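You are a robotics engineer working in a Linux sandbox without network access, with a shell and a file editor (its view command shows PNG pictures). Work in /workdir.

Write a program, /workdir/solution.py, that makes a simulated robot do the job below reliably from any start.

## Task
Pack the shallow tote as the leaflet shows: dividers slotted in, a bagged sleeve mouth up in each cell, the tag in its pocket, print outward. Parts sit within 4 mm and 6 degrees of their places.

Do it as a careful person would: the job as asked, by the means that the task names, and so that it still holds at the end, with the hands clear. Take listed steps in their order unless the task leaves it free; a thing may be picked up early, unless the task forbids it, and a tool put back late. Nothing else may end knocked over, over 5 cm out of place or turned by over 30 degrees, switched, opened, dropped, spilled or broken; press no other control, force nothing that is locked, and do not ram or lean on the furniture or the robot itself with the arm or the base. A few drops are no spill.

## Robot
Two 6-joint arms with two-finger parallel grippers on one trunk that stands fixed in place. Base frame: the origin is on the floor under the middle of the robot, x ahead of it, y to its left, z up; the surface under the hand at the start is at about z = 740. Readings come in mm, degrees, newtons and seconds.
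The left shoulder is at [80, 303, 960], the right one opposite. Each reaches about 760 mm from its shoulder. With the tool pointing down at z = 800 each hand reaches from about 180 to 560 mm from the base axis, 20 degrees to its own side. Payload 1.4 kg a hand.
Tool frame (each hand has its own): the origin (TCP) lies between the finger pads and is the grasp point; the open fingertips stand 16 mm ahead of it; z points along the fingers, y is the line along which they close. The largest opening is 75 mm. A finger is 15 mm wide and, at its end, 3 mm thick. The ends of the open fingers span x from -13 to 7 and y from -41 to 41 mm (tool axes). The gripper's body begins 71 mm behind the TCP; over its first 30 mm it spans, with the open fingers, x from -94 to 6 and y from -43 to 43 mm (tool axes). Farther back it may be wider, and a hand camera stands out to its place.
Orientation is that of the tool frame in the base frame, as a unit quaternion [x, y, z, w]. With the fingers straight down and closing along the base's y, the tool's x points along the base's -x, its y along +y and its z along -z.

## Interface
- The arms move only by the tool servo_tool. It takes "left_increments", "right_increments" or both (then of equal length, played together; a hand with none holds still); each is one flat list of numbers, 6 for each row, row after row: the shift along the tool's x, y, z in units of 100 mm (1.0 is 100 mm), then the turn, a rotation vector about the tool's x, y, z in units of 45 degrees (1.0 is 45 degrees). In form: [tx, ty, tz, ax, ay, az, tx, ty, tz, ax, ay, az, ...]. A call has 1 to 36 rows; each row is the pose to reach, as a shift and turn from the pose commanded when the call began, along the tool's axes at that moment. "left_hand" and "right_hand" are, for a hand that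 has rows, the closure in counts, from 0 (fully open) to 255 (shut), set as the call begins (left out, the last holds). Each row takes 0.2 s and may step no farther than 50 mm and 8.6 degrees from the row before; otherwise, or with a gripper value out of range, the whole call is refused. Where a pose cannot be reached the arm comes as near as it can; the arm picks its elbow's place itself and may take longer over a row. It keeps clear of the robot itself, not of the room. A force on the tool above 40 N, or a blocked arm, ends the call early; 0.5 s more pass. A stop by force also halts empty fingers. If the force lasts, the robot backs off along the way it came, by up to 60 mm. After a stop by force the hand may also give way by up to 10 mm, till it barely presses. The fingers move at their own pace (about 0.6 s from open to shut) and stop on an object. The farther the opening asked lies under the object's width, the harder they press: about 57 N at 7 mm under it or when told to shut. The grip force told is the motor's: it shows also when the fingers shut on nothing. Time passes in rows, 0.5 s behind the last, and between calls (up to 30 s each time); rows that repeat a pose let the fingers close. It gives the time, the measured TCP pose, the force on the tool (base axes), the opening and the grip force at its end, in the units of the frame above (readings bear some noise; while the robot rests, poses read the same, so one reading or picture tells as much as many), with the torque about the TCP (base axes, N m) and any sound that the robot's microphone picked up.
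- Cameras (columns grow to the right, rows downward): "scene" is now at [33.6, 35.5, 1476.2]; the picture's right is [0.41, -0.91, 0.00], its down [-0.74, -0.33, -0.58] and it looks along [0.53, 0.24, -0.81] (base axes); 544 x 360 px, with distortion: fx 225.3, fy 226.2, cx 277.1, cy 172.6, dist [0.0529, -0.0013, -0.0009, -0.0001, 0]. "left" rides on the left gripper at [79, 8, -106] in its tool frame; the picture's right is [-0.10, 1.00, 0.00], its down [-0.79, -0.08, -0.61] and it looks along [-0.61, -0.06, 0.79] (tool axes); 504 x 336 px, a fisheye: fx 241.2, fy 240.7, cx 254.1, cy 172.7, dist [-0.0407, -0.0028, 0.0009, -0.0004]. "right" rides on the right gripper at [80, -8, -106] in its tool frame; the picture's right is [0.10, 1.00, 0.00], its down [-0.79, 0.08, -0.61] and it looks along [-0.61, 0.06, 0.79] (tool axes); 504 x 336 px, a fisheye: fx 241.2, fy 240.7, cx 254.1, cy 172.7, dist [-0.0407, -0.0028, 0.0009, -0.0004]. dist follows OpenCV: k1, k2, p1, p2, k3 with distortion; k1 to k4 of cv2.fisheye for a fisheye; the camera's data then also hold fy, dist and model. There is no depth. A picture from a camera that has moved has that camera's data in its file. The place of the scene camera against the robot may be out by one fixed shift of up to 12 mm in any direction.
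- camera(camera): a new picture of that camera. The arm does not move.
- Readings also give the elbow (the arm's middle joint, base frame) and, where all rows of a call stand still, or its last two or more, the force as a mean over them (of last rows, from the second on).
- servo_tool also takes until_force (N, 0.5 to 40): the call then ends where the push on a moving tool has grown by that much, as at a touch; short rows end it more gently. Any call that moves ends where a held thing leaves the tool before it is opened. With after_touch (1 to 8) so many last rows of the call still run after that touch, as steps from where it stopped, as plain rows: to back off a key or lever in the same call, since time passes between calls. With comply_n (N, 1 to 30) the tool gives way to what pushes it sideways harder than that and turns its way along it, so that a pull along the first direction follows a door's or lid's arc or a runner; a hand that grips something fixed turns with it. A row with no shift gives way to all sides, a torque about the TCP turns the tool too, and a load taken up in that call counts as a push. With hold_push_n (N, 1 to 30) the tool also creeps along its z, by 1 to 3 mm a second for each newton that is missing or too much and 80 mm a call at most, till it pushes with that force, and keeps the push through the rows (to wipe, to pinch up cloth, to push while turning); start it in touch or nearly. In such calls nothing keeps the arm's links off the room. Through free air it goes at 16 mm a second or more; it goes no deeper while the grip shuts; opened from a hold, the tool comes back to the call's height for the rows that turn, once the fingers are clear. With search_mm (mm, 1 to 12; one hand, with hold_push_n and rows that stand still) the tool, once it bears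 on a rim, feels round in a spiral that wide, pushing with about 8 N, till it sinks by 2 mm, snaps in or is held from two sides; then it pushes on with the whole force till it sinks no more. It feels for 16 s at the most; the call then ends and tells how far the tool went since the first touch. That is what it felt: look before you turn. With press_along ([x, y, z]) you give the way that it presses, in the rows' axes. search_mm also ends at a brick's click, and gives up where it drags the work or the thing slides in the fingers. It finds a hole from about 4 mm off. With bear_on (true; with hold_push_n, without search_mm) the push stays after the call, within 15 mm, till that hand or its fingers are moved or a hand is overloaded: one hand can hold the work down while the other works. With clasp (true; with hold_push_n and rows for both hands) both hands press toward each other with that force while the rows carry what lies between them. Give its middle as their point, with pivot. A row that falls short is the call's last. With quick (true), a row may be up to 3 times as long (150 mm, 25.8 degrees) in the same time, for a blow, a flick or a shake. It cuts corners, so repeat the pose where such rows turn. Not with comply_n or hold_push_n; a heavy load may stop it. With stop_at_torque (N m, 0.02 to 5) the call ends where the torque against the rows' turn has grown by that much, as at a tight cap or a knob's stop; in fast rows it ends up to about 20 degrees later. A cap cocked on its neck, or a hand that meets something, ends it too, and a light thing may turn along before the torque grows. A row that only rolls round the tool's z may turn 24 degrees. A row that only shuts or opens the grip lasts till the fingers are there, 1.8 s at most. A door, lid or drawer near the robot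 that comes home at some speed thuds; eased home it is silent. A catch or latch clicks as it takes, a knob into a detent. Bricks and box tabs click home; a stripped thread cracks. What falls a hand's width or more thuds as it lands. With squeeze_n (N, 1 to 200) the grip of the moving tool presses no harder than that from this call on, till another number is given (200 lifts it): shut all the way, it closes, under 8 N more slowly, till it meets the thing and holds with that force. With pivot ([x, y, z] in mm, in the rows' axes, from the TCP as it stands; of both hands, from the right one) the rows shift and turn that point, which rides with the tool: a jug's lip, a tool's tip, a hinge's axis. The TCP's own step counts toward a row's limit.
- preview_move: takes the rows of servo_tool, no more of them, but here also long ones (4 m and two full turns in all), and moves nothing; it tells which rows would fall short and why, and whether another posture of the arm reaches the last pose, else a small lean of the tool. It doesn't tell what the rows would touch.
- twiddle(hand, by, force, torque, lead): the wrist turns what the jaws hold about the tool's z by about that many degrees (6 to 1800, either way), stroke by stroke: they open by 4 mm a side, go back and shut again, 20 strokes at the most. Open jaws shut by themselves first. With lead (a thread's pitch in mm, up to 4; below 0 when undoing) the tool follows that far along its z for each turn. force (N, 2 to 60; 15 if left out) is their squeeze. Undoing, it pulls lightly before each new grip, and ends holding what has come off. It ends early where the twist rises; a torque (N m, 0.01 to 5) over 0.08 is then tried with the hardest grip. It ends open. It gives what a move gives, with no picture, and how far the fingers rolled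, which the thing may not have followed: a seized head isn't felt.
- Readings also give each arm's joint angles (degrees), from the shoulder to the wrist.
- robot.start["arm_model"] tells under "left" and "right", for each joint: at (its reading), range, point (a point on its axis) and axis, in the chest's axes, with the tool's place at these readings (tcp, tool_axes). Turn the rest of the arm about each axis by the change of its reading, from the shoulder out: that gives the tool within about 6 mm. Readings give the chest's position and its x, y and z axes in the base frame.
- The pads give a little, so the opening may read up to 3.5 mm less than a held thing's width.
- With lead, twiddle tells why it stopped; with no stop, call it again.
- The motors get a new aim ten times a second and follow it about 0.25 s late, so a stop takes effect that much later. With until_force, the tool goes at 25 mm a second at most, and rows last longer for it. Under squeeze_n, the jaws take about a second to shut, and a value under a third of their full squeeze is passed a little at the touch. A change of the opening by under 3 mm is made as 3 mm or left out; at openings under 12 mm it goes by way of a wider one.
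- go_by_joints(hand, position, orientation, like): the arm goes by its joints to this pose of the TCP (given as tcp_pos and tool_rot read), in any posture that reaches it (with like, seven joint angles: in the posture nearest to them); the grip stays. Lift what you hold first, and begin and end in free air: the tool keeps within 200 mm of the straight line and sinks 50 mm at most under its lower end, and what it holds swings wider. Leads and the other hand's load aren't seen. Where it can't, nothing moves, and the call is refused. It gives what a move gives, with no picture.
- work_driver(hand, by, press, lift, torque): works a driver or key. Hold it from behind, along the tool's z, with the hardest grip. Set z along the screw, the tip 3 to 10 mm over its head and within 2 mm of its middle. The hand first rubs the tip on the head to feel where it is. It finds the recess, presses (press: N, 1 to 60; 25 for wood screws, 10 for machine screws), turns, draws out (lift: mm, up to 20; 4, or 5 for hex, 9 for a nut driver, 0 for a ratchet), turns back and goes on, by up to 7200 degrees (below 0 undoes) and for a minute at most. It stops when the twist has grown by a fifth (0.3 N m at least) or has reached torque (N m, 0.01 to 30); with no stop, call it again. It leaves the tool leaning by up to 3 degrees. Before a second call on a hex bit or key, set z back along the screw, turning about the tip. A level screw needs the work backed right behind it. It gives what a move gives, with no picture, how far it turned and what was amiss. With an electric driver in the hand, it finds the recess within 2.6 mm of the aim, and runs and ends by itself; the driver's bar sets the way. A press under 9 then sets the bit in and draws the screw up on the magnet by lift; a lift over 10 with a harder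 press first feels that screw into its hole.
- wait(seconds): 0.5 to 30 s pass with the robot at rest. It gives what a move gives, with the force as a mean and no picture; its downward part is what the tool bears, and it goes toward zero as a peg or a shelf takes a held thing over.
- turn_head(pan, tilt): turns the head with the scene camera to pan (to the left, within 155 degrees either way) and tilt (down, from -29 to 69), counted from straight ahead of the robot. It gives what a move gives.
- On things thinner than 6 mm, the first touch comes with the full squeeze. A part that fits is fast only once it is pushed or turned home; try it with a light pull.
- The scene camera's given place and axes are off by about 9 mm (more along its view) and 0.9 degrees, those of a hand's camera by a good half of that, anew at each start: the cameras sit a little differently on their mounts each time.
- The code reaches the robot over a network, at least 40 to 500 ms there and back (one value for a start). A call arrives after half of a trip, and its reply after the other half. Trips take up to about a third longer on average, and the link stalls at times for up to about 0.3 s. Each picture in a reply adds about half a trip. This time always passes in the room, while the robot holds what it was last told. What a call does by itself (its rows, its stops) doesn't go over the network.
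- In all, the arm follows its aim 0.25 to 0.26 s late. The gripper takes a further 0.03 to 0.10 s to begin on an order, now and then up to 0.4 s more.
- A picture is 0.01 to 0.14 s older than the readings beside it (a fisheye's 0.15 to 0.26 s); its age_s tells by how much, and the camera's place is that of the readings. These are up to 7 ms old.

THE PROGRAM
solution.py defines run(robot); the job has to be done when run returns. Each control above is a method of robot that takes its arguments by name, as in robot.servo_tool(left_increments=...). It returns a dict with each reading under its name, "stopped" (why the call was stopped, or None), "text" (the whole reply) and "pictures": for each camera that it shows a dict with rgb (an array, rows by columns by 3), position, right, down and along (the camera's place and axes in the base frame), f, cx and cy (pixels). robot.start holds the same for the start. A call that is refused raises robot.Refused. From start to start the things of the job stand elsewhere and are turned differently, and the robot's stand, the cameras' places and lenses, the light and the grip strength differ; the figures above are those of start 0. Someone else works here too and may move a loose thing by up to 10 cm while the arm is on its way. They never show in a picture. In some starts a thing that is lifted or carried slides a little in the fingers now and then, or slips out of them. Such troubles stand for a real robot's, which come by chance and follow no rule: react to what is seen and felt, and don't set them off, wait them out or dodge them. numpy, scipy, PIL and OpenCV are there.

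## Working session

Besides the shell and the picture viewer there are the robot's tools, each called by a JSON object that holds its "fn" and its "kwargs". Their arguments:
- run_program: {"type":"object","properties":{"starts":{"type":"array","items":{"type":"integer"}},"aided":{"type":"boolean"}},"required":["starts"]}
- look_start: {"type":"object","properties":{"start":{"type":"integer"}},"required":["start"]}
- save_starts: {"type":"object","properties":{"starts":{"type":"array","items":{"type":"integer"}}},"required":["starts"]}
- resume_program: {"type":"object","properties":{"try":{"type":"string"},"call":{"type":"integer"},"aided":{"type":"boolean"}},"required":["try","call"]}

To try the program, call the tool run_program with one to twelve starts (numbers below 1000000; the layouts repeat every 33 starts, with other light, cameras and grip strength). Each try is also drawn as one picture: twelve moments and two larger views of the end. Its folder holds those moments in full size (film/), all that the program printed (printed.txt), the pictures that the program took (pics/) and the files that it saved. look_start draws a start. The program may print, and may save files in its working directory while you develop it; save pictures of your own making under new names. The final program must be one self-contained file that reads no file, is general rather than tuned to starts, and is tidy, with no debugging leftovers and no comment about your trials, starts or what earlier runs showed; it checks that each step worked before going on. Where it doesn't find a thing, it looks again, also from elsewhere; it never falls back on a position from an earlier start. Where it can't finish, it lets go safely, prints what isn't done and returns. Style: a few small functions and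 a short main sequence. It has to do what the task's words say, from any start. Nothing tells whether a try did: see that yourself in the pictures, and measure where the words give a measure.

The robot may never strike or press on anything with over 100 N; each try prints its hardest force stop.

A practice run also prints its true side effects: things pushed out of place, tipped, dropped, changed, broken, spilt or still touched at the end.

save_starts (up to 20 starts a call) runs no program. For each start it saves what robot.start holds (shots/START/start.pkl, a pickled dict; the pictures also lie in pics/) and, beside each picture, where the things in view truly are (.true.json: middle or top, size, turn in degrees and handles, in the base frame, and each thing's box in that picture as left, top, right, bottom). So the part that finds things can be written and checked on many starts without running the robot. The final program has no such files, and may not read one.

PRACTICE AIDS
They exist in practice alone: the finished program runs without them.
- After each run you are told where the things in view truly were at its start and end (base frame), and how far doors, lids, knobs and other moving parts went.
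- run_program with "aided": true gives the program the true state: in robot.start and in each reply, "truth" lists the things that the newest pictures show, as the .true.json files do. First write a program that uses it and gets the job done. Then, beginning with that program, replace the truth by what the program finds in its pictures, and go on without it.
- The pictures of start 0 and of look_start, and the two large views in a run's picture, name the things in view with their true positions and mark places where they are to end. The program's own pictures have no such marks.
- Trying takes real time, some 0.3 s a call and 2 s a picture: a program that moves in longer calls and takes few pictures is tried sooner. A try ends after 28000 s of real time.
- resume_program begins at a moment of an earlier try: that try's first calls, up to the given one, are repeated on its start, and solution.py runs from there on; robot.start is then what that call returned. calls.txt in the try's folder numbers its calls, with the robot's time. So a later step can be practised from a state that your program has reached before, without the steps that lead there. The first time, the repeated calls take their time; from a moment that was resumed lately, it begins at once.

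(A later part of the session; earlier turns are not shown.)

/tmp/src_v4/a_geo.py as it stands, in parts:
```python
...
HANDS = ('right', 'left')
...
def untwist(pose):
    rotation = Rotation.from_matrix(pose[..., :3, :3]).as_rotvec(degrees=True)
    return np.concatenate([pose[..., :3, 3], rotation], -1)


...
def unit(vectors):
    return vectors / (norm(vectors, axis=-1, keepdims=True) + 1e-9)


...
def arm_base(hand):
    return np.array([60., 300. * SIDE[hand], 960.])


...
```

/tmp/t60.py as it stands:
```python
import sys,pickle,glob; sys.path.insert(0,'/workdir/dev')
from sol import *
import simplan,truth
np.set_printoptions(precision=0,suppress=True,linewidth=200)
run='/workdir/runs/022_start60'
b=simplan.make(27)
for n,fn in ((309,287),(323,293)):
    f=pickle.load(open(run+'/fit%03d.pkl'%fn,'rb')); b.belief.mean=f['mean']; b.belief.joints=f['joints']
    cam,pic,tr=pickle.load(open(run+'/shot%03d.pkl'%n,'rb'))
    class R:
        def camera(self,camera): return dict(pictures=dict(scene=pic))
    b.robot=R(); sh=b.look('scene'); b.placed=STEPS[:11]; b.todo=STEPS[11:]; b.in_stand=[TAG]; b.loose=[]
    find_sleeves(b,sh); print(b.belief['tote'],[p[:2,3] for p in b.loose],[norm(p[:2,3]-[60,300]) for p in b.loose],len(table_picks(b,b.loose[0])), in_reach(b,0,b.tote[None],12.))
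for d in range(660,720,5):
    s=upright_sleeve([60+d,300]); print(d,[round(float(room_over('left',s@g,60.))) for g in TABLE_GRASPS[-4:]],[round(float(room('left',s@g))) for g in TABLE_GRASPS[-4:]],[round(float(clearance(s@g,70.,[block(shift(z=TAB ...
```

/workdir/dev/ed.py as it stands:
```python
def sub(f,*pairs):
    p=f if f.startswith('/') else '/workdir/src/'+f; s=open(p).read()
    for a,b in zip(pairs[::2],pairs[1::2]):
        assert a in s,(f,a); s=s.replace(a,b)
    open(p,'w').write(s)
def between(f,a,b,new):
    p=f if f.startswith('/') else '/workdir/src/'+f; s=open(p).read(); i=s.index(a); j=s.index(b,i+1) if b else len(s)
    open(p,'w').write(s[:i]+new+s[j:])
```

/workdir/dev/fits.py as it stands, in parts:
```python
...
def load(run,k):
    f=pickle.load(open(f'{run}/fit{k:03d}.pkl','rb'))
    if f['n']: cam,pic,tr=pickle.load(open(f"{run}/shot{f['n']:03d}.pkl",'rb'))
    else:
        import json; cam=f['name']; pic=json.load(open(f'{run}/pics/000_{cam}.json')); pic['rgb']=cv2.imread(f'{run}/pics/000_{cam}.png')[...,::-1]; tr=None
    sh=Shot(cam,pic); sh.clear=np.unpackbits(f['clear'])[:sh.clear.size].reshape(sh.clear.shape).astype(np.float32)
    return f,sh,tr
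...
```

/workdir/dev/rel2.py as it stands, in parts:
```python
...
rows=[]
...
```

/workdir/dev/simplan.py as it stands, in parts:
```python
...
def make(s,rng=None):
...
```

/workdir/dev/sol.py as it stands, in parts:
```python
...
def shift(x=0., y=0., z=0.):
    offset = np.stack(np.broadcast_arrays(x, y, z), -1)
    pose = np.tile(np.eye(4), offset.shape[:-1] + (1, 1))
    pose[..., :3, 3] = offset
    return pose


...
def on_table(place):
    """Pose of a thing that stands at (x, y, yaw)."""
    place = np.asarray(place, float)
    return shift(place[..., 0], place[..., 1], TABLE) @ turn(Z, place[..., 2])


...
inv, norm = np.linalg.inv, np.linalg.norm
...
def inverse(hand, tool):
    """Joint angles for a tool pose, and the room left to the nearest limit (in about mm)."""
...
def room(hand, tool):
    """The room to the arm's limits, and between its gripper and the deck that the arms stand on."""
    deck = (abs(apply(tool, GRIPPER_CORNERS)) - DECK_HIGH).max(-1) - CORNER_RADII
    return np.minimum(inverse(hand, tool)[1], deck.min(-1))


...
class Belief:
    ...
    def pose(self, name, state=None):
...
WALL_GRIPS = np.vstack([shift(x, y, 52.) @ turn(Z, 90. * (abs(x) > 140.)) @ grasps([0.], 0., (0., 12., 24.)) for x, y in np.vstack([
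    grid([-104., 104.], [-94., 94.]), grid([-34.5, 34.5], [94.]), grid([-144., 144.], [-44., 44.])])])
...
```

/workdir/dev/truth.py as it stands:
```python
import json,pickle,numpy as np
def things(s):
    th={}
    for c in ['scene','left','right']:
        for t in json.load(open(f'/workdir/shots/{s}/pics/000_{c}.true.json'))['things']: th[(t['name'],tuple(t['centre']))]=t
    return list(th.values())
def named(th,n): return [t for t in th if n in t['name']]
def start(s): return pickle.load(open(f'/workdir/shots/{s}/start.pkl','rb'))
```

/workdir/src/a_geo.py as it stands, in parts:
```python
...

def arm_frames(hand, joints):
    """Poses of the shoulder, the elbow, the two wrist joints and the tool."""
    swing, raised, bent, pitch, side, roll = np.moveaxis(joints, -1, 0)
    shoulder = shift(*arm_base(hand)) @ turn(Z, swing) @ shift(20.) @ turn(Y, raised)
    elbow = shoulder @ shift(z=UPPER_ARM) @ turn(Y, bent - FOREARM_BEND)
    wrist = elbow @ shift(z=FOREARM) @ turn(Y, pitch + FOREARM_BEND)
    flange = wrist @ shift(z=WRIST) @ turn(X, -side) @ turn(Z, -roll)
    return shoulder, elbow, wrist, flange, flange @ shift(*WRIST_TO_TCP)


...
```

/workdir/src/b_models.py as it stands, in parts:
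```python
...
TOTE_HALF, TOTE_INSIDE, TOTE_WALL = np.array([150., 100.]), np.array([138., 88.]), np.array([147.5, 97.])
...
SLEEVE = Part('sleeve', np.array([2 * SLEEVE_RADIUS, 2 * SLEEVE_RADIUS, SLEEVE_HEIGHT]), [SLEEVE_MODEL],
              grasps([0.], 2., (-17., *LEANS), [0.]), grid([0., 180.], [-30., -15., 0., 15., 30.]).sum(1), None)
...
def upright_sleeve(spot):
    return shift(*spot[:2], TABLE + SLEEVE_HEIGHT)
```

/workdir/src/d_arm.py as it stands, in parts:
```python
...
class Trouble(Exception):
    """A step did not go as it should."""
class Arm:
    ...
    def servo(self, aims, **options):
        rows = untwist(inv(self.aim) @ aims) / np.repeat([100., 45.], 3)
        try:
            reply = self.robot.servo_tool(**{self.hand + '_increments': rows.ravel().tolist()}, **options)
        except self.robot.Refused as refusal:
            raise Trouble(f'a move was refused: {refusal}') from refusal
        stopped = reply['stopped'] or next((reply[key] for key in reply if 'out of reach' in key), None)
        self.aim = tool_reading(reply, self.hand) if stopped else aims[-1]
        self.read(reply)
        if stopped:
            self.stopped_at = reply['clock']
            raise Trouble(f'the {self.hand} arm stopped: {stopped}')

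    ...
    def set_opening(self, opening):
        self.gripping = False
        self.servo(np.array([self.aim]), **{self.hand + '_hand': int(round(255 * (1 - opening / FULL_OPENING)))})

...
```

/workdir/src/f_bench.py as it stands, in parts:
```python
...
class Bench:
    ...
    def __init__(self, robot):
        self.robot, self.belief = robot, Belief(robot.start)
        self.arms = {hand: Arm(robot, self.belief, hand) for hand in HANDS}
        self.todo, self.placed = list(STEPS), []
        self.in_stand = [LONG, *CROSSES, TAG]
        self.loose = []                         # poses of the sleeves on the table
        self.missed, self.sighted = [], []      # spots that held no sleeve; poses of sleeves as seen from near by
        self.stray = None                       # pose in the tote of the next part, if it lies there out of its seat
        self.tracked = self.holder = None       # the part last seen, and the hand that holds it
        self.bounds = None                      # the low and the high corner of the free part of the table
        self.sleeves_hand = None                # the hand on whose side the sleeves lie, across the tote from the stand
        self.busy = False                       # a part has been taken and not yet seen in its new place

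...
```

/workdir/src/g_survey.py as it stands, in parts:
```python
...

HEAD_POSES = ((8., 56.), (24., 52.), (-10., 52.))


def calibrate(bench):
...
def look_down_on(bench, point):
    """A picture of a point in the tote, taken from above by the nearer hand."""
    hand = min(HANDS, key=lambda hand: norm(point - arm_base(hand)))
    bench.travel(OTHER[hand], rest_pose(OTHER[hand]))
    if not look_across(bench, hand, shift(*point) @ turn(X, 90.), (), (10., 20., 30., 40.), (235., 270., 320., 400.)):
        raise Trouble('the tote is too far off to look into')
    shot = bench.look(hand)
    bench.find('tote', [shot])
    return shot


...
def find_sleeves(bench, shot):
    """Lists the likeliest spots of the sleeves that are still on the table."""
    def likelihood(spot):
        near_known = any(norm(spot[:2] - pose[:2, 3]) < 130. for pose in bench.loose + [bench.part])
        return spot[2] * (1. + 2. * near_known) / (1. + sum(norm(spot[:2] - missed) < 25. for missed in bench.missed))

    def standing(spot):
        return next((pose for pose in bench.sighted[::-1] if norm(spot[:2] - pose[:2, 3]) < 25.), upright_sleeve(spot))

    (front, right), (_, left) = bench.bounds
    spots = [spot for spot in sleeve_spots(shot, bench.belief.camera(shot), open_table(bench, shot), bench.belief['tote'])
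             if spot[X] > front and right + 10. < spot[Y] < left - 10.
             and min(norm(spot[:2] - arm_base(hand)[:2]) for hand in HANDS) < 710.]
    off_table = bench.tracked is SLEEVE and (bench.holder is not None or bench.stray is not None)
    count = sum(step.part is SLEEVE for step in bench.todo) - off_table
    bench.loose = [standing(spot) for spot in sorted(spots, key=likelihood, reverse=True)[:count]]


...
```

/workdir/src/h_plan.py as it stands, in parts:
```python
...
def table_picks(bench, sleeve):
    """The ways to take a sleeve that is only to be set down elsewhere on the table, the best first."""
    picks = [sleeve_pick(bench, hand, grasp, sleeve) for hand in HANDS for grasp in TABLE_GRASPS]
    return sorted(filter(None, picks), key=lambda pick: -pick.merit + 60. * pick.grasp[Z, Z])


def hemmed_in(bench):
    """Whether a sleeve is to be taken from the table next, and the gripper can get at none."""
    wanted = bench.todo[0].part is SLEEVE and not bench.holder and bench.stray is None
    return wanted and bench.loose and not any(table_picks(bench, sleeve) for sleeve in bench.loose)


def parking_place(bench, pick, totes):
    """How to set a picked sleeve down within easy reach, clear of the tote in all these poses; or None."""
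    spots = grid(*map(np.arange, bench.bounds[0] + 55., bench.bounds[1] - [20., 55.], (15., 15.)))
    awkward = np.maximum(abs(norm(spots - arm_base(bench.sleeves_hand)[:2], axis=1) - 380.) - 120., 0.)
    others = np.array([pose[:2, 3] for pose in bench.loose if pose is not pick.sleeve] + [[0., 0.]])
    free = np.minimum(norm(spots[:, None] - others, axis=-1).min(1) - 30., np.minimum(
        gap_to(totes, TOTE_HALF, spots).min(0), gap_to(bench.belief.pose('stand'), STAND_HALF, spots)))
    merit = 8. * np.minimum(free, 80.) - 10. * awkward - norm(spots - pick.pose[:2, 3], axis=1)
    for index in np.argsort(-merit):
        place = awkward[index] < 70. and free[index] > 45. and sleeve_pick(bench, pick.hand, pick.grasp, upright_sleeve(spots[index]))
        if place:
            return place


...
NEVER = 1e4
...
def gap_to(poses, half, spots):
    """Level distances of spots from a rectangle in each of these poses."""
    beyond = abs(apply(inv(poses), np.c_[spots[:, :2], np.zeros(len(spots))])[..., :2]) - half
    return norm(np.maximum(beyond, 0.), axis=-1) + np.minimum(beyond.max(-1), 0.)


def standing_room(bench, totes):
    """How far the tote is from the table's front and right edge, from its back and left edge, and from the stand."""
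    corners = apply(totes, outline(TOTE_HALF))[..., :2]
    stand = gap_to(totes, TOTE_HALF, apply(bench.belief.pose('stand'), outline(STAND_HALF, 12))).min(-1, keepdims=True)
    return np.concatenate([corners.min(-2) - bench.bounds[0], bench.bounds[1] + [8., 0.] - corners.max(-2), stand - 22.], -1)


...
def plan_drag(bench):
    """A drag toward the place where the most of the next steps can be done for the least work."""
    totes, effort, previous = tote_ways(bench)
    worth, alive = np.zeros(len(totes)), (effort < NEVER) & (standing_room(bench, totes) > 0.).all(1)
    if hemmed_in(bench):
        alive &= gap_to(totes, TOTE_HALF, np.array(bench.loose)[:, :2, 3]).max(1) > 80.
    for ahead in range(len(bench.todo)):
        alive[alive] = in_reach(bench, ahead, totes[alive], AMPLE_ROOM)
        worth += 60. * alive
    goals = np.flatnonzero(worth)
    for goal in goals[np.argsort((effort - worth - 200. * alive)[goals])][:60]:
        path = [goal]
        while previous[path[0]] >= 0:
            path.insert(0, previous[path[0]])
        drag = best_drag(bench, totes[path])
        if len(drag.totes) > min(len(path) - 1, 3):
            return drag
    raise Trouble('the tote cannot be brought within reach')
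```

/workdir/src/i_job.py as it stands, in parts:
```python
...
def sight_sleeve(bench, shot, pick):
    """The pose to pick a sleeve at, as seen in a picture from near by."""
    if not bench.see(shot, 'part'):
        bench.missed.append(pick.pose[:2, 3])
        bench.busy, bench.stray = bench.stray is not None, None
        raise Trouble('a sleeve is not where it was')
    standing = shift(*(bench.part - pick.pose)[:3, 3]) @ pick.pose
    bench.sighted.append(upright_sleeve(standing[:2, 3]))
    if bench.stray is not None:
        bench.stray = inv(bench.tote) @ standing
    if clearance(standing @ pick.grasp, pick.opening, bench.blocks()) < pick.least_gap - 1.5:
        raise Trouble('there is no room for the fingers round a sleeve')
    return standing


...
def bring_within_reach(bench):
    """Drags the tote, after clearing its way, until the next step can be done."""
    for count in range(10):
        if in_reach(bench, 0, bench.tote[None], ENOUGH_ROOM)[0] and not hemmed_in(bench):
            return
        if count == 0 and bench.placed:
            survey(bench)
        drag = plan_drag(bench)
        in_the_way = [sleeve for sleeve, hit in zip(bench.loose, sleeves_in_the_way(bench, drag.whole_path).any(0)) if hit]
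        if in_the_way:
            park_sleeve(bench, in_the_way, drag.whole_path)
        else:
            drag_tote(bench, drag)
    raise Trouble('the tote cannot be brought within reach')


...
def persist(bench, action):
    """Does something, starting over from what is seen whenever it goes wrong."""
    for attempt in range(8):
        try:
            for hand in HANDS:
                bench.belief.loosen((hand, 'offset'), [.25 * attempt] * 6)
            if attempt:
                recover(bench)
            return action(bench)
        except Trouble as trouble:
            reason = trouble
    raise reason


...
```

```bash
cd /workdir; grep -h "REPLY" runs/02[12]*/log.txt | cut -c1-250 | sort | uniq -c | sort -rn | head -20; ls runs/022_start60/pics | sed -n '1,400p' | grep "^31\|^32" | head; python - <<'E'
import sys,pickle; sys.path.insert(0,'/workdir/dev')
from sol import *
np.set_printoptions(precision=1,suppress=True,linewidth=200)
f=pickle.load(open('/workdir/runs/022_start60/fit289.pkl','rb')); print(f['n'],f['joints'], f['mean'][:48].reshape(2,4,6))
T0=f['tote']; tool=shift(384,-48,792)
for g in WALL_GRIPS:
    t=T0@g
    if norm(t[:3,3]-[384,-48,792])<4:
        e=on_table([458.5,95.4,20.])@g; print(e[:3,3],inverse('right',t),inverse('right',e))
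E
```

```text
      1 [331 t587] REPLY servo_tool stopped in row 4 (left hand): the held thing left the tool; the commanded pose is now the measured one | clock: 587.0 left_tcp_pos: [56 {}
      1 [314 t537] REPLY servo_tool stopped in row 4 (left hand): the held thing left the tool; the commanded pose is now the measured one | clock: 537.2 left_tcp_pos: [53 {}
      1 [132 t233] REPLY servo_tool stopped in row 9 (left hand): the held thing left the tool; the commanded pose is now the measured one | clock: 233.1 left_tcp_pos: [56 {}
      1 [103 t172] REPLY servo_tool stopped in row 9 (left hand): the held thing left the tool; the commanded pose is now the measured one | clock: 172.4 left_tcp_pos: [28 {}
311_left.json
311_left.png
314_left.json
314_left.png
317_left.json
317_left.png
319_left.json
319_left.png
329_left.json
329_left.png
312 {'right': array([34.9, 31. , 96.6, 43.5, 21.4, 66.4]), 'left': array([75.8,  4.9, 98.9, 68. , -2.2,  1.4])} [[[ -0.6  -1.3  -0.2  -1.    0.7  -2.1]
  [  0.    1.    0.8   0.9   1.5   0. ]
  [ -0.   -0.    0.1   0.1  -0.2  -0. ]
  [ -0.5   3.8  -1.2   0.2   0.3  -0.1]]

 [[ -0.4  -0.6  -0.3  -1.1   0.7  -1.7]
  [  0.    0.6  -0.2   1.1   2.2   0. ]
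  [ -0.   -0.   -0.   -0.    0.    0. ]
  [ -1.4   1.9 -18.8   0.1  -0.3   0.1]]]
[328.6 148.2 792. ] (array([43. , 45.1, 85.5, 49.4,  0. , 58. ]), np.float64(96.54785181004175)) (array([ 56.2,  82.3,  13.8,  83.9,  -0. , -36.2]), np.float64(-25.99648237942506))
[328.6 148.2 792. ] (array([38.9, 39.6, 94. , 40.6, 10.6, 61.6]), np.float64(118.41037858417462)) (array([ 58.5,  68.5,  39.9,  62.2,  -7.4, -37.9]), np.float64(13.346666837057398))
[328.6 148.2 792. ] (array([ 34.3,  36.1, 101.1,  32.9,  21.9,  64.7]), np.float64(133.14314308792066)) (array([ 61. ,  55.6,  66. ,  39.9, -15.5, -38.5]), np.float64(52.64843509480096))
[328.6 148.2 792. ] (array([  32.1,   37.5,   99.1,   43.3,   -0. , -111.1]), np.float64(17.25927725499755)) (array([ 62.3,  58.6,  60.1,  61.3,   0. , 137.7]), np.float64(-49.2206095744217))
[328.6 148.2 792. ] (array([  36.8,   40.9,   91.8,   52.6,  -10.8, -116.3]), np.float64(4.321299874850659)) (array([ 59.7,  75.9,  25.1,  88.4,   7.6, 141. ]), np.float64(-57.4159497140662))
[328.6 148.2 792. ] (array([  41.1,   46.5,   82.5,   63.6,  -20.6, -122.4]), np.float64(-11.124317581225576)) (array([ 57.2,  82.6,  13.8, 103.2,  14.2, 145.2]), np.float64(-68.0560402786007))
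```

```bash
cd /workdir; ls runs/022_start60/pics | grep "^31\|^32" | tr '\n' ' '; cat runs/022_start60/pics/317_right.json | head -c 700; python - <<'E'
import sys,pickle,json; sys.path.insert(0,'/workdir/dev')
from sol import *
import simplan
np.set_printoptions(precision=1,suppress=True,linewidth=200)
b=simplan.make(27)
j=json.load(open('/workdir/runs/022_start60/pics/317_right.json'))
T=shift(*j['position']); T[:3,:3]=np.array([j[k] for k in ('right','down','along')]).T
t=T@inv(b.belief.mount['right']); print(t,inverse('right',t))
print({k:(v['range'] if isinstance(v,dict) else v) for k,v in enumerate(b.robot.start['arm_model']['right']['joints'])} if 'joints' in b.robot.start['arm_model']['right'] else b.robot.start['arm_model']['right'])
E
```

```text
311_left.json 311_left.png 314_left.json 314_left.png 317_left.json 317_left.png 319_left.json 319_left.png 329_left.json 329_left.png cat: runs/022_start60/pics/317_right.json: No such file or directory
Traceback (most recent call last):
  File "<stdin>", line 6, in <module>
FileNotFoundError: [Errno 2] No such file or directory: '/workdir/runs/022_start60/pics/317_right.json'
```

```bash
cd /workdir; python - <<'E'
import sys,pickle,json; sys.path.insert(0,'/workdir/dev')
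from sol import *
import simplan
np.set_printoptions(precision=1,suppress=True,linewidth=200)
b=simplan.make(27)
f=pickle.load(open('/workdir/runs/022_start60/fit289.pkl','rb')); T0=f['tote']
for g in WALL_GRIPS:
    t=T0@g
    if norm(t[:3,3]-[384,-48,792])<4 and room('right',t)>12:
        for yaw in (15,19,23):
            e=on_table([458.5,95.4,yaw])@g; print(t[:3,3],e[:3,3],inverse('right',t),inverse('right',e))
print(b.robot.start['arm_model']['right'])
E
```

```text
[384.2 -48.3 792. ] [333.7 159.3 792. ] (array([43. , 45.1, 85.5, 49.4,  0. , 58. ]), np.float64(96.54785181004175)) (array([ 56.1,  82.5,  13.8,  83.8,  -0. , -41.1]), np.float64(-35.58497169384748))
[384.2 -48.3 792. ] [329.6 150.4 792. ] (array([43. , 45.1, 85.5, 49.4,  0. , 58. ]), np.float64(96.54785181004175)) (array([ 56.2,  82.4,  13.8,  83.9,  -0. , -37.2]), np.float64(-27.920407583950237))
[384.2 -48.3 792. ] [326.  141.3 792. ] (array([43. , 45.1, 85.5, 49.4,  0. , 58. ]), np.float64(96.54785181004175)) (array([ 56.2,  82.3,  13.8,  84. ,  -0. , -33.2]), np.float64(-20.215002983197905))
[384.2 -48.3 792. ] [333.7 159.3 792. ] (array([38.9, 39.6, 94. , 40.6, 10.6, 61.6]), np.float64(118.41037858417462)) (array([ 58.6,  78.1,  20.6,  72.6,  -8.2, -42.9]), np.float64(0.9277111456289049))
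[384.2 -48.3 792. ] [329.6 150.4 792. ] (array([38.9, 39.6, 94. , 40.6, 10.6, 61.6]), np.float64(118.41037858417462)) (array([ 58.5,  69.7,  37.3,  63.6,  -7.6, -38.9]), np.float64(10.876561238044928))
[384.2 -48.3 792. ] [326.  141.3 792. ] (array([38.9, 39.6, 94. , 40.6, 10.6, 61.6]), np.float64(118.41037858417462)) (array([ 58.4,  65.2,  46.3,  58.6,  -6.9, -34.8]), np.float64(20.702257574052453))
[384.2 -48.3 792. ] [333.7 159.3 792. ] (array([ 34.3,  36.1, 101.1,  32.9,  21.9,  64.7]), np.float64(133.14314308792066)) (array([ 61.3,  60. ,  57.5,  45.5, -17.1, -43.7]), np.float64(37.079697310236156))
[384.2 -48.3 792. ] [329.6 150.4 792. ] (array([ 34.3,  36.1, 101.1,  32.9,  21.9,  64.7]), np.float64(133.14314308792066)) (array([ 61.1,  56.4,  64.4,  40.9, -15.8, -39.5]), np.float64(49.56896922214662))
[384.2 -48.3 792. ] [326.  141.3 792. ] (array([ 34.3,  36.1, 101.1,  32.9,  21.9,  64.7]), np.float64(133.14314308792066)) (array([ 60.8,  53.3,  70.4,  36.9, -14.4, -35.3]), np.float64(61.764813993379164))
[384.2 -48.3 792. ] [333.7 159.3 792. ] (array([  32.1,   37.5,   99.1,   43.3,   -0. , -111.1]), np.float64(17.25927725499755)) (array([ 62.7,  63.4,  50.8,  65.8,   0. , 132.3]), np.float64(-35.76004708091432))
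[384.2 -48.3 792. ] [329.6 150.4 792. ] (array([  32.1,   37.5,   99.1,   43.3,   -0. , -111.1]), np.float64(17.25927725499755)) (array([ 62.4,  59.5,  58.4,  62.1,   0. , 136.6]), np.float64(-46.49356791652714))
[384.2 -48.3 792. ] [326.  141.3 792. ] (array([  32.1,   37.5,   99.1,   43.3,   -0. , -111.1]), np.float64(17.25927725499755)) (array([ 62. ,  56.2,  64.7,  59.1,   0. , 141. ]), np.float64(-57.510264652974215))
{'at': [-16.76, 6.31, 0.0, 100.94, 72.89, 90.59, -16.6], 'range': [[-148.0, 173.0], [-88.0, 118.0], [0.0, 0.0], [2.0, 175.0], [-88.0, 88.0], [2.0, 178.0], [-118.0, 118.0]], 'point': [[60.0, -300.0, -40.9], [79.2, -305.7, 0.0], [79.2, -305.7, 0.0], [106.9, -314.1, 262.4], [348.0, -386.7, 247.0], [385.6, -398.1, 173.0], [347.6, -387.0, 137.8]], 'axis': [[0.0, 0.0, 1.0], [0.2884, 0.9575, 0.0], [0.0, 0.0, 0.0], [0.2884, 0.9575, 0.0], [0.2884, 0.9575, 0.0], [-0.9575, 0.2884, 0.0024], [-0.0053, -0.0092, -0.9999]], 'slides': [False, False, False, False, False, False, False], 'tcp': [302.9, -388.1, 7.0], 'tool_axes': [[-1.0, 0.0028, 0.0053], [0.0028, 1.0, -0.0092], [-0.0053, -0.0092, -0.9999]]}
```

```bash
cd /workdir; cat > /tmp/e.py <<'E'
import sys; sys.path.insert(0,'/workdir/dev')
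from ed import *
sub('d_arm.py',"""        stopped = reply['stopped'] or next((reply[key] for key in reply if 'out of reach' in key), None)
""","""        stopped = reply['stopped'] or next((reply[key] for key in reply if 'out of reach' in key and rows.any()), None)
""","self.servo(np.array([self.aim]), **","self.servo(self.aim[None], **",
"rows = untwist(inv(self.aim) @ aims) / np.repeat([100., 45.], 3)","rows = (untwist(inv(self.aim) @ aims) / np.repeat([100., 45.], 3)).round(6)")
sub('g_survey.py',"""HEAD_POSES = ((8., 56.), (24., 52.), (-10., 52.))
""","""HEAD_POSES = ((8., 56.), (24., 52.), (-10., 52.))
FARTHEST_PICK = 680.
""",
'''    """Lists the likeliest spots of the sleeves that are still on the table."""''',
'''    """Lists the likeliest spots of the sleeves on the table. One that seems just out of reach is sought at its edge."""''',
"""        return next((pose for pose in bench.sighted[::-1] if norm(spot[:2] - pose[:2, 3]) < 25.), upright_sleeve(spot))
""","""        spot = next((seen for seen in bench.sighted[::-1] if norm(spot[:2] - seen) < 25.), spot[:2])
        base = arm_base(nearer_hand(spot))[:2]
        return upright_sleeve(base + unit(spot - base) * min(norm(spot - base), FARTHEST_PICK))
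""",
"and min(norm(spot[:2] - arm_base(hand)[:2]) for hand in HANDS) < 710.]","and norm(spot[:2] - arm_base(nearer_hand(spot))[:2]) < FARTHEST_PICK + 50.]",
"hand = min(HANDS, key=lambda hand: norm(point - arm_base(hand)))","hand = nearer_hand(point)")
sub('a_geo.py',"""def arm_frames(""","""def nearer_hand(point):
    return 'left' if point[Y] > 0. else 'right'


def arm_frames(""")
sub('f_bench.py',"# spots that held no sleeve; poses of sleeves as seen from near by","# spots that held no sleeve; spots of sleeves as seen from near by")
sub('i_job.py',"bench.sighted.append(upright_sleeve(standing[:2, 3]))","bench.sighted.append(standing[:2, 3])",
"ENOUGH_ROOM)[0] and not hemmed_in(bench):","ENOUGH_ROOM)[0] and not hemmed_in(bench):",
"""        except Trouble as trouble:
            reason = trouble
""","""        except (Trouble, ValueError) as trouble:
            reason = trouble
""","    raise reason","    raise Trouble(reason)")
between('h_plan.py',"def hemmed_in","def parking_place",'''def hemmed_in(bench):
    """The sleeves that stand close by the tote, if one is to be taken from the table next and the gripper can get at none."""
    wanted = bench.todo[0].part is SLEEVE and not bench.holder and bench.stray is None
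    if not wanted or any(table_picks(bench, sleeve) for sleeve in bench.loose):
        return []
    return [sleeve[:2, 3] for sleeve in bench.loose if gap_to(bench.tote, TOTE_HALF, sleeve[None, :2, 3])[0] < 80.]


''')
sub('h_plan.py',"""(effort < NEVER) & (standing_room(bench, totes) > 0.).all(1)
    if hemmed_in(bench):
        alive &= gap_to(totes, TOTE_HALF, np.array(bench.loose)[:, :2, 3]).max(1) > 80.
""","""(effort > 0.) & (effort < NEVER) & (standing_room(bench, totes) > 0.).all(1)
    if spots := hemmed_in(bench):
        alive &= gap_to(totes, TOTE_HALF, np.array(spots)).max(1) > 90.
""")
E
python /tmp/e.py; python dev/build.py log.py; python /tmp/t60.py | head -2; python /tmp/t.py; python dev/rel2.py '022*' 2.0
```

```text
[457.  72. 101.] [array([720., 463.])] [np.float64(679.9999999990177)] 1 [ True]
[458.  95.  23.] [array([720., 463.])] [np.float64(679.9999999990177)] 1 [ True]
0 S 1 1 [ 286. -502.  731.  698.] w 1200.0 front 280.0 sleeve y 224.0 586.0 missed 0
12 S 1 1 [ 240. -462.  642.  744.] w 1206.0 front 232.0 sleeve y 306.0 661.0 missed 0
14 S 1 1 [ 268. -600.  671.  604.] w 1204.0 front 330.0 sleeve y -47.0 461.0 missed 0
19 S 1 1 [ 168. -504.  579.  696.] w 1200.0 front 185.0 sleeve y 129.0 600.0 missed 0 | 2 S 1 1 [ 338. -554.  751.  646.] w 1200.0 front 330.0 sleeve y 246.0 533.0 missed 0
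22 S 1 1 [ 270. -518.  681.  680.] w 1198.0 front 232.0 sleeve y 166.0 528.0 missed 0
23 S 1 1 [ 182. -518.  587.  690.] w 1208.0 front 185.0 sleeve y 307.0 636.0 missed 0 | 27 S 1 1 [ 296. -548.  661.  652.] w 1200.0 front 280.0 sleeve y 277.0 588.0 missed 0 | 32 S 1 1 [ 334. -542.  731.  660.] w 1202.0 front 330.0 sleeve y 181.0 554.0 missed 0
4 S 1 1 [ 172. -472.  579.  736.] w 1208.0 front 185.0 sleeve y 120.0 579.0 missed 0
8 S 1 1 [ 184. -508.  587.  690.] w 1198.0 front 185.0 sleeve y 60.0 605.0 missed 0
start40 st 10 l mv 11 lean  -0 tilt 0 before [-2.2  1.8  0. ] moved [ 0.8 -0.5  0. ] meas [-2.2  0.6] miss [ 0.3 -1.2  0.7] rise [ 0.7 -0.8 -0.7]
start40 st 11 l mv 11 lean  24 tilt 1 before [-2.   2.6  0. ] moved [-0. -1.  0.] meas [-2.   1.6] miss [-0.7 -0.5  0.9] rise [ 0.2 -1.9  1.4]
start51 st 11 l mv 8 lean  22 tilt 3 before [-2.5  0.4  1. ] moved [ 1.   0.1 -1. ] meas [-2.3 -0. ] miss [-0.2 -0.1  3.4] rise [-2.5  0.6 -9.9]
start58 st 5 l mv 7 lean  18 tilt 3 before [-3.7 -1.   1. ] moved [-1.  -0.3 -1. ] meas [-5.  -0.6] miss [-0.8  0.1  3.1] rise [-0.5 -0.1 -6.5]
start60 st 4 l mv 9 lean  25 tilt 1 before [ 1.7 -2.6  1. ] moved [ 0.  0. -1.] meas [ 1.6 -1.5] miss [-1.  -0.8  2.3] rise [-0.6 -1.4 -7. ]
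start62 st 5 l mv 5 lean  23 tilt 1 before [2.2 0.4 1. ] moved [-0.  0. -1.] meas [ 2.3 -0.2] miss [-0.4 -0.7  1.5] rise [-2.2 -2.   1.3]
start62 st 6 l mv 6 lean  26 tilt 1 before [ 2.5 -0.3  0. ] moved [-0. -0.  0.] meas [ 1.8 -0.9] miss [-1.7 -1.2  1.4] rise [-2.7 -1.2  1.7]
start62 st 8 l mv 11 lean   7 tilt 0 before [0.7 3.2 0. ] moved [ 0.4 -0.9  0. ] meas [0.9 2.3] miss [-0.3  1.1  0.7] rise [ 0.  -3.5 -3.7]
start63 st 11 l mv 9 lean  25 tilt 1 before [-0.9 -1.4  0. ] moved [-0.  0.  0.] meas [-1. -2.] miss [-0.5 -0.6  1.4] rise [ 0.   0.  -3.5]
start65 st 11 l mv 7 lean  22 tilt 2 before [5.6 0.1 2. ] moved [ 0.9  0.5 -2. ] meas [ 5.7 -0.1] miss [-0.3 -2.4  1. ] rise [-0.6 -2.4  1.2]
99
mean [ 5.7 13.4  0.8  0.1  0.   0.3  0.1 -0.  -0.3 -0.1 -0.1 -0.1 -0.1 -0.1  1.3 -1.1 -0.6 -0.5]
std [ 1.8 11.   0.6  1.4  1.1  0.5  0.4  0.5  0.5  1.2  0.8  0.1  0.6  0.8  0.6  1.3  1.7  3.1]
[ 0  0  0  0 30 25 15 16  3  6  1  3]
```

```bash
cd /workdir; for r in runs/01[4-9]* runs/02*; do grep -H "^t[0-9]* step" $r/printed.txt | grep -v "middle of its seat" | sed 's/runs\///; s/\/printed.txt//' | cut -c1-150; done | grep -v "021_start34"; ls -d runs/01[4-9]* runs/02* | wc -l
```

```text
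014_start2:t20 step 0 drag_tote the tote is not where it was
014_start2:t38 step 0 drag_tote the tote is not where it was
014_start2:t56 step 0 drag_tote the tote is not where it was
014_start2:t75 step 0 drag_tote the tote is not where it was
014_start2:t93 step 0 drag_tote the tote is not where it was
014_start2:t111 step 0 drag_tote the tote is not where it was
014_start2:t129 step 0 drag_tote the tote is not where it was
014_start2:t147 step 0 drag_tote the tote is not where it was
015_start2:t20 step 0 drag_tote the tote is not where it was
015_start2:t171 step 3 plan_drag the tote cannot be brought within reach
015_start2:t181 step 3 plan_drag the tote cannot be brought within reach
015_start2:t190 step 3 plan_drag the tote cannot be brought within reach
015_start2:t200 step 3 plan_drag the tote cannot be brought within reach
015_start2:t210 step 3 plan_drag the tote cannot be brought within reach
015_start2:t219 step 3 plan_drag the tote cannot be brought within reach
015_start2:t229 step 3 plan_drag the tote cannot be brought within reach
015_start2:t239 step 3 plan_drag the tote cannot be brought within reach
016_start0:t382 step 8 take_sleeve a sleeve is not where it was
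016_start0:t440 step 10 take_sleeve a sleeve is not where it was
016_start2:t161 step 3 take_sleeve a sleeve is not where it was
016_start2:t181 step 3 take_sleeve a sleeve is not where it was
016_start2:t201 step 3 take_sleeve a sleeve is not where it was
016_start2:t432 step 9 take_sleeve a sleeve is not where it was
016_start2:t444 step 9 take_sleeve a sleeve is not where it was
016_start2:t457 step 9 take_sleeve a sleeve is not where it was
016_start2:t512 step 10 take_sleeve a sleeve is not where it was
016_start2:t529 step 10 take_sleeve a sleeve is not where it was
016_start2:t541 step 10 take_sleeve a sleeve is not where it was
016_start2:t554 step 10 take_sleeve a sleeve is not where it was
016_start2:t566 step 10 take_sleeve a sleeve is not where it was
016_start2:t578 step 10 take_sleeve a sleeve is not where it was
016_start2:t591 step 10 take_sleeve a sleeve is not where it was
016_start2:t606 step 10 take_sleeve a sleeve is not where it was
016_start9:t100 step 0 insert_flat the long divider does not go into its seat
016_start9:t174 step 0 insert_flat the long divider does not go into its seat
016_start9:t246 step 0 insert_flat the long divider does not go into its seat
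016_start9:t315 step 0 insert_flat the long divider does not go into its seat
016_start9:t389 step 0 insert_flat the long divider does not go into its seat
016_start9:t587 step 4 take_sleeve a sleeve is not where it was
016_start9:t771 step 7 take_sleeve a sleeve is not where it was
016_start9:t933 step 11 take_sleeve a sleeve is not where it was
016_start9:t957 step 11 take_sleeve something is in the way of the right hand
016_start9:t980 step 11 take_sleeve a sleeve is not where it was
016_start9:t1009 step 11 take_sleeve something is in the way of the right hand
016_start9:t1037 step 11 take_sleeve a sleeve is not where it was
016_start9:t1055 step 11 take_sleeve a sleeve is not where it was
016_start9:t1079 step 11 take_sleeve something is in the way of the right hand
018_start14:t267 step 4 set_down what the right hand held has slipped out
018_start14:t648 step 11 set_in_cell what the left hand held has slipped out
019_start38:t144 step 3 take_sleeve a sleeve is not where it was
019_start38:t273 step 6 set_in_cell what the left hand held has slipped out
019_start43:t70 step 0 take_flat the stand is not where it was
019_start43:t92 step 0 take_flat the stand is not where it was
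019_start43:t108 step 0 take_flat the stand is not where it was
019_start43:t124 step 0 take_flat the stand is not where it was
019_start43:t624 step 7 set_in_cell the tote is not where it was
019_start43:t646 step 7 set_in_cell the tote is not where it was
019_start43:t872 step 12 check_sleeves the tote is not where it was
019_start43:t963 step 12 survey the tote and the stand were not both found
019_start43:t970 step 12 survey the tote and the stand were not both found
019_start43:t978 step 12 survey the tote and the stand were not both found
019_start43:t985 step 12 survey the tote and the stand were not both found
019_start43:t993 step 12 survey the tote and the stand were not both found
019_start43:t1000 step 12 survey the tote and the stand were not both found
019_start43:t1009 step 12 survey the tote and the stand were not both found
019_start46:t679 step 12 check_seated the tag is not seen in its seat
019_start46:t770 step 12 check_seated the tag is not seen in its seat
019_start46:t858 step 12 check_seated the tag is not seen in its seat
019_start52:t32 step 0 take_flat the stand is not where it was
019_start52:t54 step 0 take_flat the stand is not where it was
019_start52:t70 step 0 take_flat the stand is not where it was
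019_start52:t86 step 0 take_flat the stand is not where it was
019_start52:t103 step 0 take_flat the stand is not where it was
019_start52:t119 step 0 take_flat the stand is not where it was
019_start52:t135 step 0 take_flat the stand is not where it was
019_start52:t392 step 4 set_in_cell what the left hand held has slipped out
019_start55:t45 step 0 set_down what the left hand held has slipped out
019_start55:t309 step 5 set_in_cell what the left hand held has slipped out
019_start57:t235 step 4 take_sleeve a sleeve is not where it was
019_start57:t644 step 11 set_in_cell the tote is not where it was
019_start57:t768 step 12 check_seated the tag is not seen in its seat
019_start57:t875 step 12 check_seated the tag is not seen in its seat
019_start57:t982 step 12 check_seated the tag is not seen in its seat
019_start64:t20 step 0 take_flat the stand is not where it was
019_start64:t40 step 0 take_flat the stand is not where it was
019_start64:t61 step 0 take_flat the stand is not where it was
019_start64:t415 step 8 take_sleeve a sleeve is not where it was
019_start64:t602 step 11 take_sleeve there is no room for the fingers round a sleeve
019_start64:t682 step 12 check_seated the tag is not seen in its seat
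021_start37:t255 step 4 take_sleeve a sleeve is not where it was
021_start37:t537 step 11 set_in_cell what the left hand held has slipped out
021_start45:t218 step 4 take_sleeve a sleeve is not where it was
021_start48:t256 step 7 take_sleeve a sleeve is not where it was
022_start58:t448 step 10 take_sleeve a sleeve is not where it was
022_start60:t478 step 11 drag_tote the right arm stopped: row 1 (row 1: the arm can't take that pose from this posture; short by 0.0 mm and 3.0 degree
022_start61:t172 step 3 set_down what the left hand held has slipped out
022_start65:t233 step 4 set_in_cell what the left hand held has slipped out
022_start65:t312 step 6 take_sleeve a sleeve is not where it was
022_start65:t369 step 6 take_sleeve there is no room for the fingers round a sleeve
022_start65:t587 step 11 set_in_cell what the left hand held has slipped out
41
```

View /workdir/runs/022_start65/film.png

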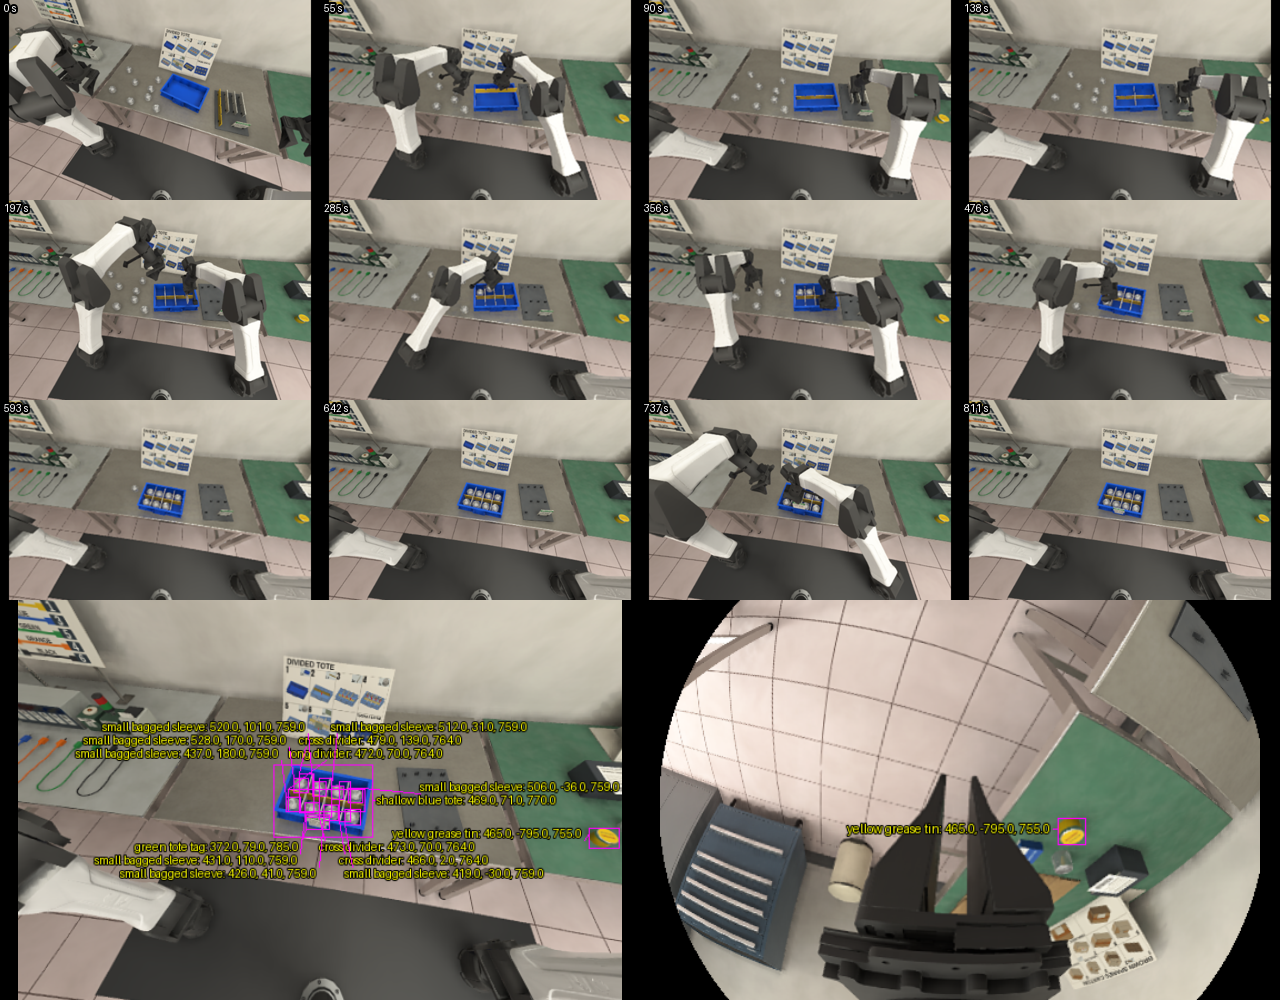

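```bash
cd /workdir; for r in runs/01[89]* runs/02*; do grep -B2 -A1 "held thing left" $r/log.txt | grep " mv \|== set\|REPLY" | cut -c1-120 | sed "s/^/$(basename $r) /"; done | grep -v "== set"; python - <<'E'
import pickle,glob
for r in sorted(glob.glob('/workdir/runs/01[89]*')+glob.glob('/workdir/runs/02*')):
    m={}
    for p in sorted(glob.glob(r+'/shot*.pkl')):
        cam,pic,tr=pickle.load(open(p,'rb'))
        for t in tr or []:
            if t['tilt']>5 and any(k in t['name'] for k in('sleeve','divider','tag')): m.setdefault(t['name'],[]).append((int(p[-7:-4]),t['tilt']))
    if m: print(r[-12:],{k:v[:4] for k,v in m.items()})
E
```

```text
018_start14 [171 t267] REPLY servo_tool stopped in row 4 (right hand): the held thing left the tool; the commanded pose is now the m
018_start14 [171 t267] mv r 9 [327 -170 802] miss [27.5 106.8 71.5] [0 -0.5 0.1] room 60 w 0.0 
018_start14 [402 t648] REPLY servo_tool stopped in row 4 (left hand): the held thing left the tool; the commanded pose is now the me
018_start14 [402 t648] mv l 11 [562 82 844] miss [-2.4 194.5 31.7] [13.7 -0.4 29.1] room 5 w 0.0 
019_start38 [174 t273] REPLY servo_tool stopped in row 4 (left hand): the held thing left the tool; the commanded pose is now the me
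019_start38 [174 t273] mv l 17 [471 39 844] miss [-39.3 98.7 28] [37.3 -0.2 79.4] room 63 w 0.0 
019_start52 [185 t390] mv r 41 [135 -580 990] miss [1.1 -1.4 -2.1] [-0.4 -0.2 0.3] room 30 w 14.3 
019_start52 [186 t392] REPLY servo_tool stopped in row 5 (left hand): the held thing left the tool; the commanded pose is now the me
019_start52 [186 t392] mv l 18 [395 7 844] miss [214 336.2 27.9] [-32.7 -0.3 -68.5] room 21 w 0.0 
019_start55 [20 t45] REPLY servo_tool stopped in row 8 (left hand): the held thing left the tool; the commanded pose is now the meas
019_start55 [20 t45] mv l 14 [537 342 802] miss [-81.1 -112.3 71.4] [-0.1 0.1 -29.6] room 34 w 0.0 
019_start55 [181 t309] REPLY servo_tool stopped in row 4 (left hand): the held thing left the tool; the commanded pose is now the me
019_start55 [181 t309] mv l 22 [477 129 844] miss [-154 365.2 27] [0.6 -0.3 -122.4] room 42 w 0.0 
021_start37 [314 t537] REPLY servo_tool stopped in row 4 (left hand): the held thing left the tool; the commanded pose is now the me
021_start37 [314 t537] mv l 19 [410 23 844] miss [131.4 410.5 29.6] [-38.6 -0.1 -80.6] room 72 w 0.0 
022_start61 [103 t172] REPLY servo_tool stopped in row 9 (left hand): the held thing left the tool; the commanded pose is now the me
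022_start61 [103 t172] mv l 7 [278 90 802] miss [0.1 1.4 -0.8] [-0.1 -0.1 -0.1] room 38 w 0.0 
022_start65 [131 t231] mv r 28 [135 -580 990] miss [-0.6 -1.5 -3.8] [-0.1 0.1 0.3] room 48 w 14.3 
022_start65 [132 t233] REPLY servo_tool stopped in row 9 (left hand): the held thing left the tool; the commanded pose is now the me
022_start65 [132 t233] mv l 16 [526 90 843] miss [38.9 192.1 28.9] [-20.7 0.1 -43.2] room 45 w 0.0 
022_start65 [331 t587] REPLY servo_tool stopped in row 4 (left hand): the held thing left the tool; the commanded pose is now the me
022_start65 [331 t587] mv l 20 [412 -36 842] miss [147.2 313.8 32.2] [-47 0 -99] room 44 w 0.0 
s/018_start6 {'cross divider': [(137, 6)], 'small bagged sleeve': [(159, 9), (161, 9), (164, 9), (171, 9)]}
/019_start43 {'cross divider': [(120, 6)], 'small bagged sleeve': [(312, 9), (321, 9)]}
/019_start52 {'cross divider': [(162, 6), (164, 6)]}
/019_start55 {'small bagged sleeve': [(24, 180), (26, 180), (29, 180), (32, 180)]}
/019_start57 {'small bagged sleeve': [(324, 10)]}
/019_start64 {'small bagged sleeve': [(203, 8), (205, 8), (208, 8), (215, 8)]}
/021_start37 {'cross divider': [(133, 6), (135, 6)]}
/021_start45 {'cross divider': [(126, 6)]}
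/021_start49 {'cross divider': [(139, 6)]}
/022_start34 {'cross divider': [(78, 6)], 'small bagged sleeve': [(257, 9), (259, 9), (262, 9), (269, 9)]}
/022_start62 {'cross divider': [(48, 6)]}
/022_start65 {'small bagged sleeve': [(135, 41), (137, 41), (140, 41), (142, 41)]}grep: runs/020_start43/log.txt: No such file or directory
```

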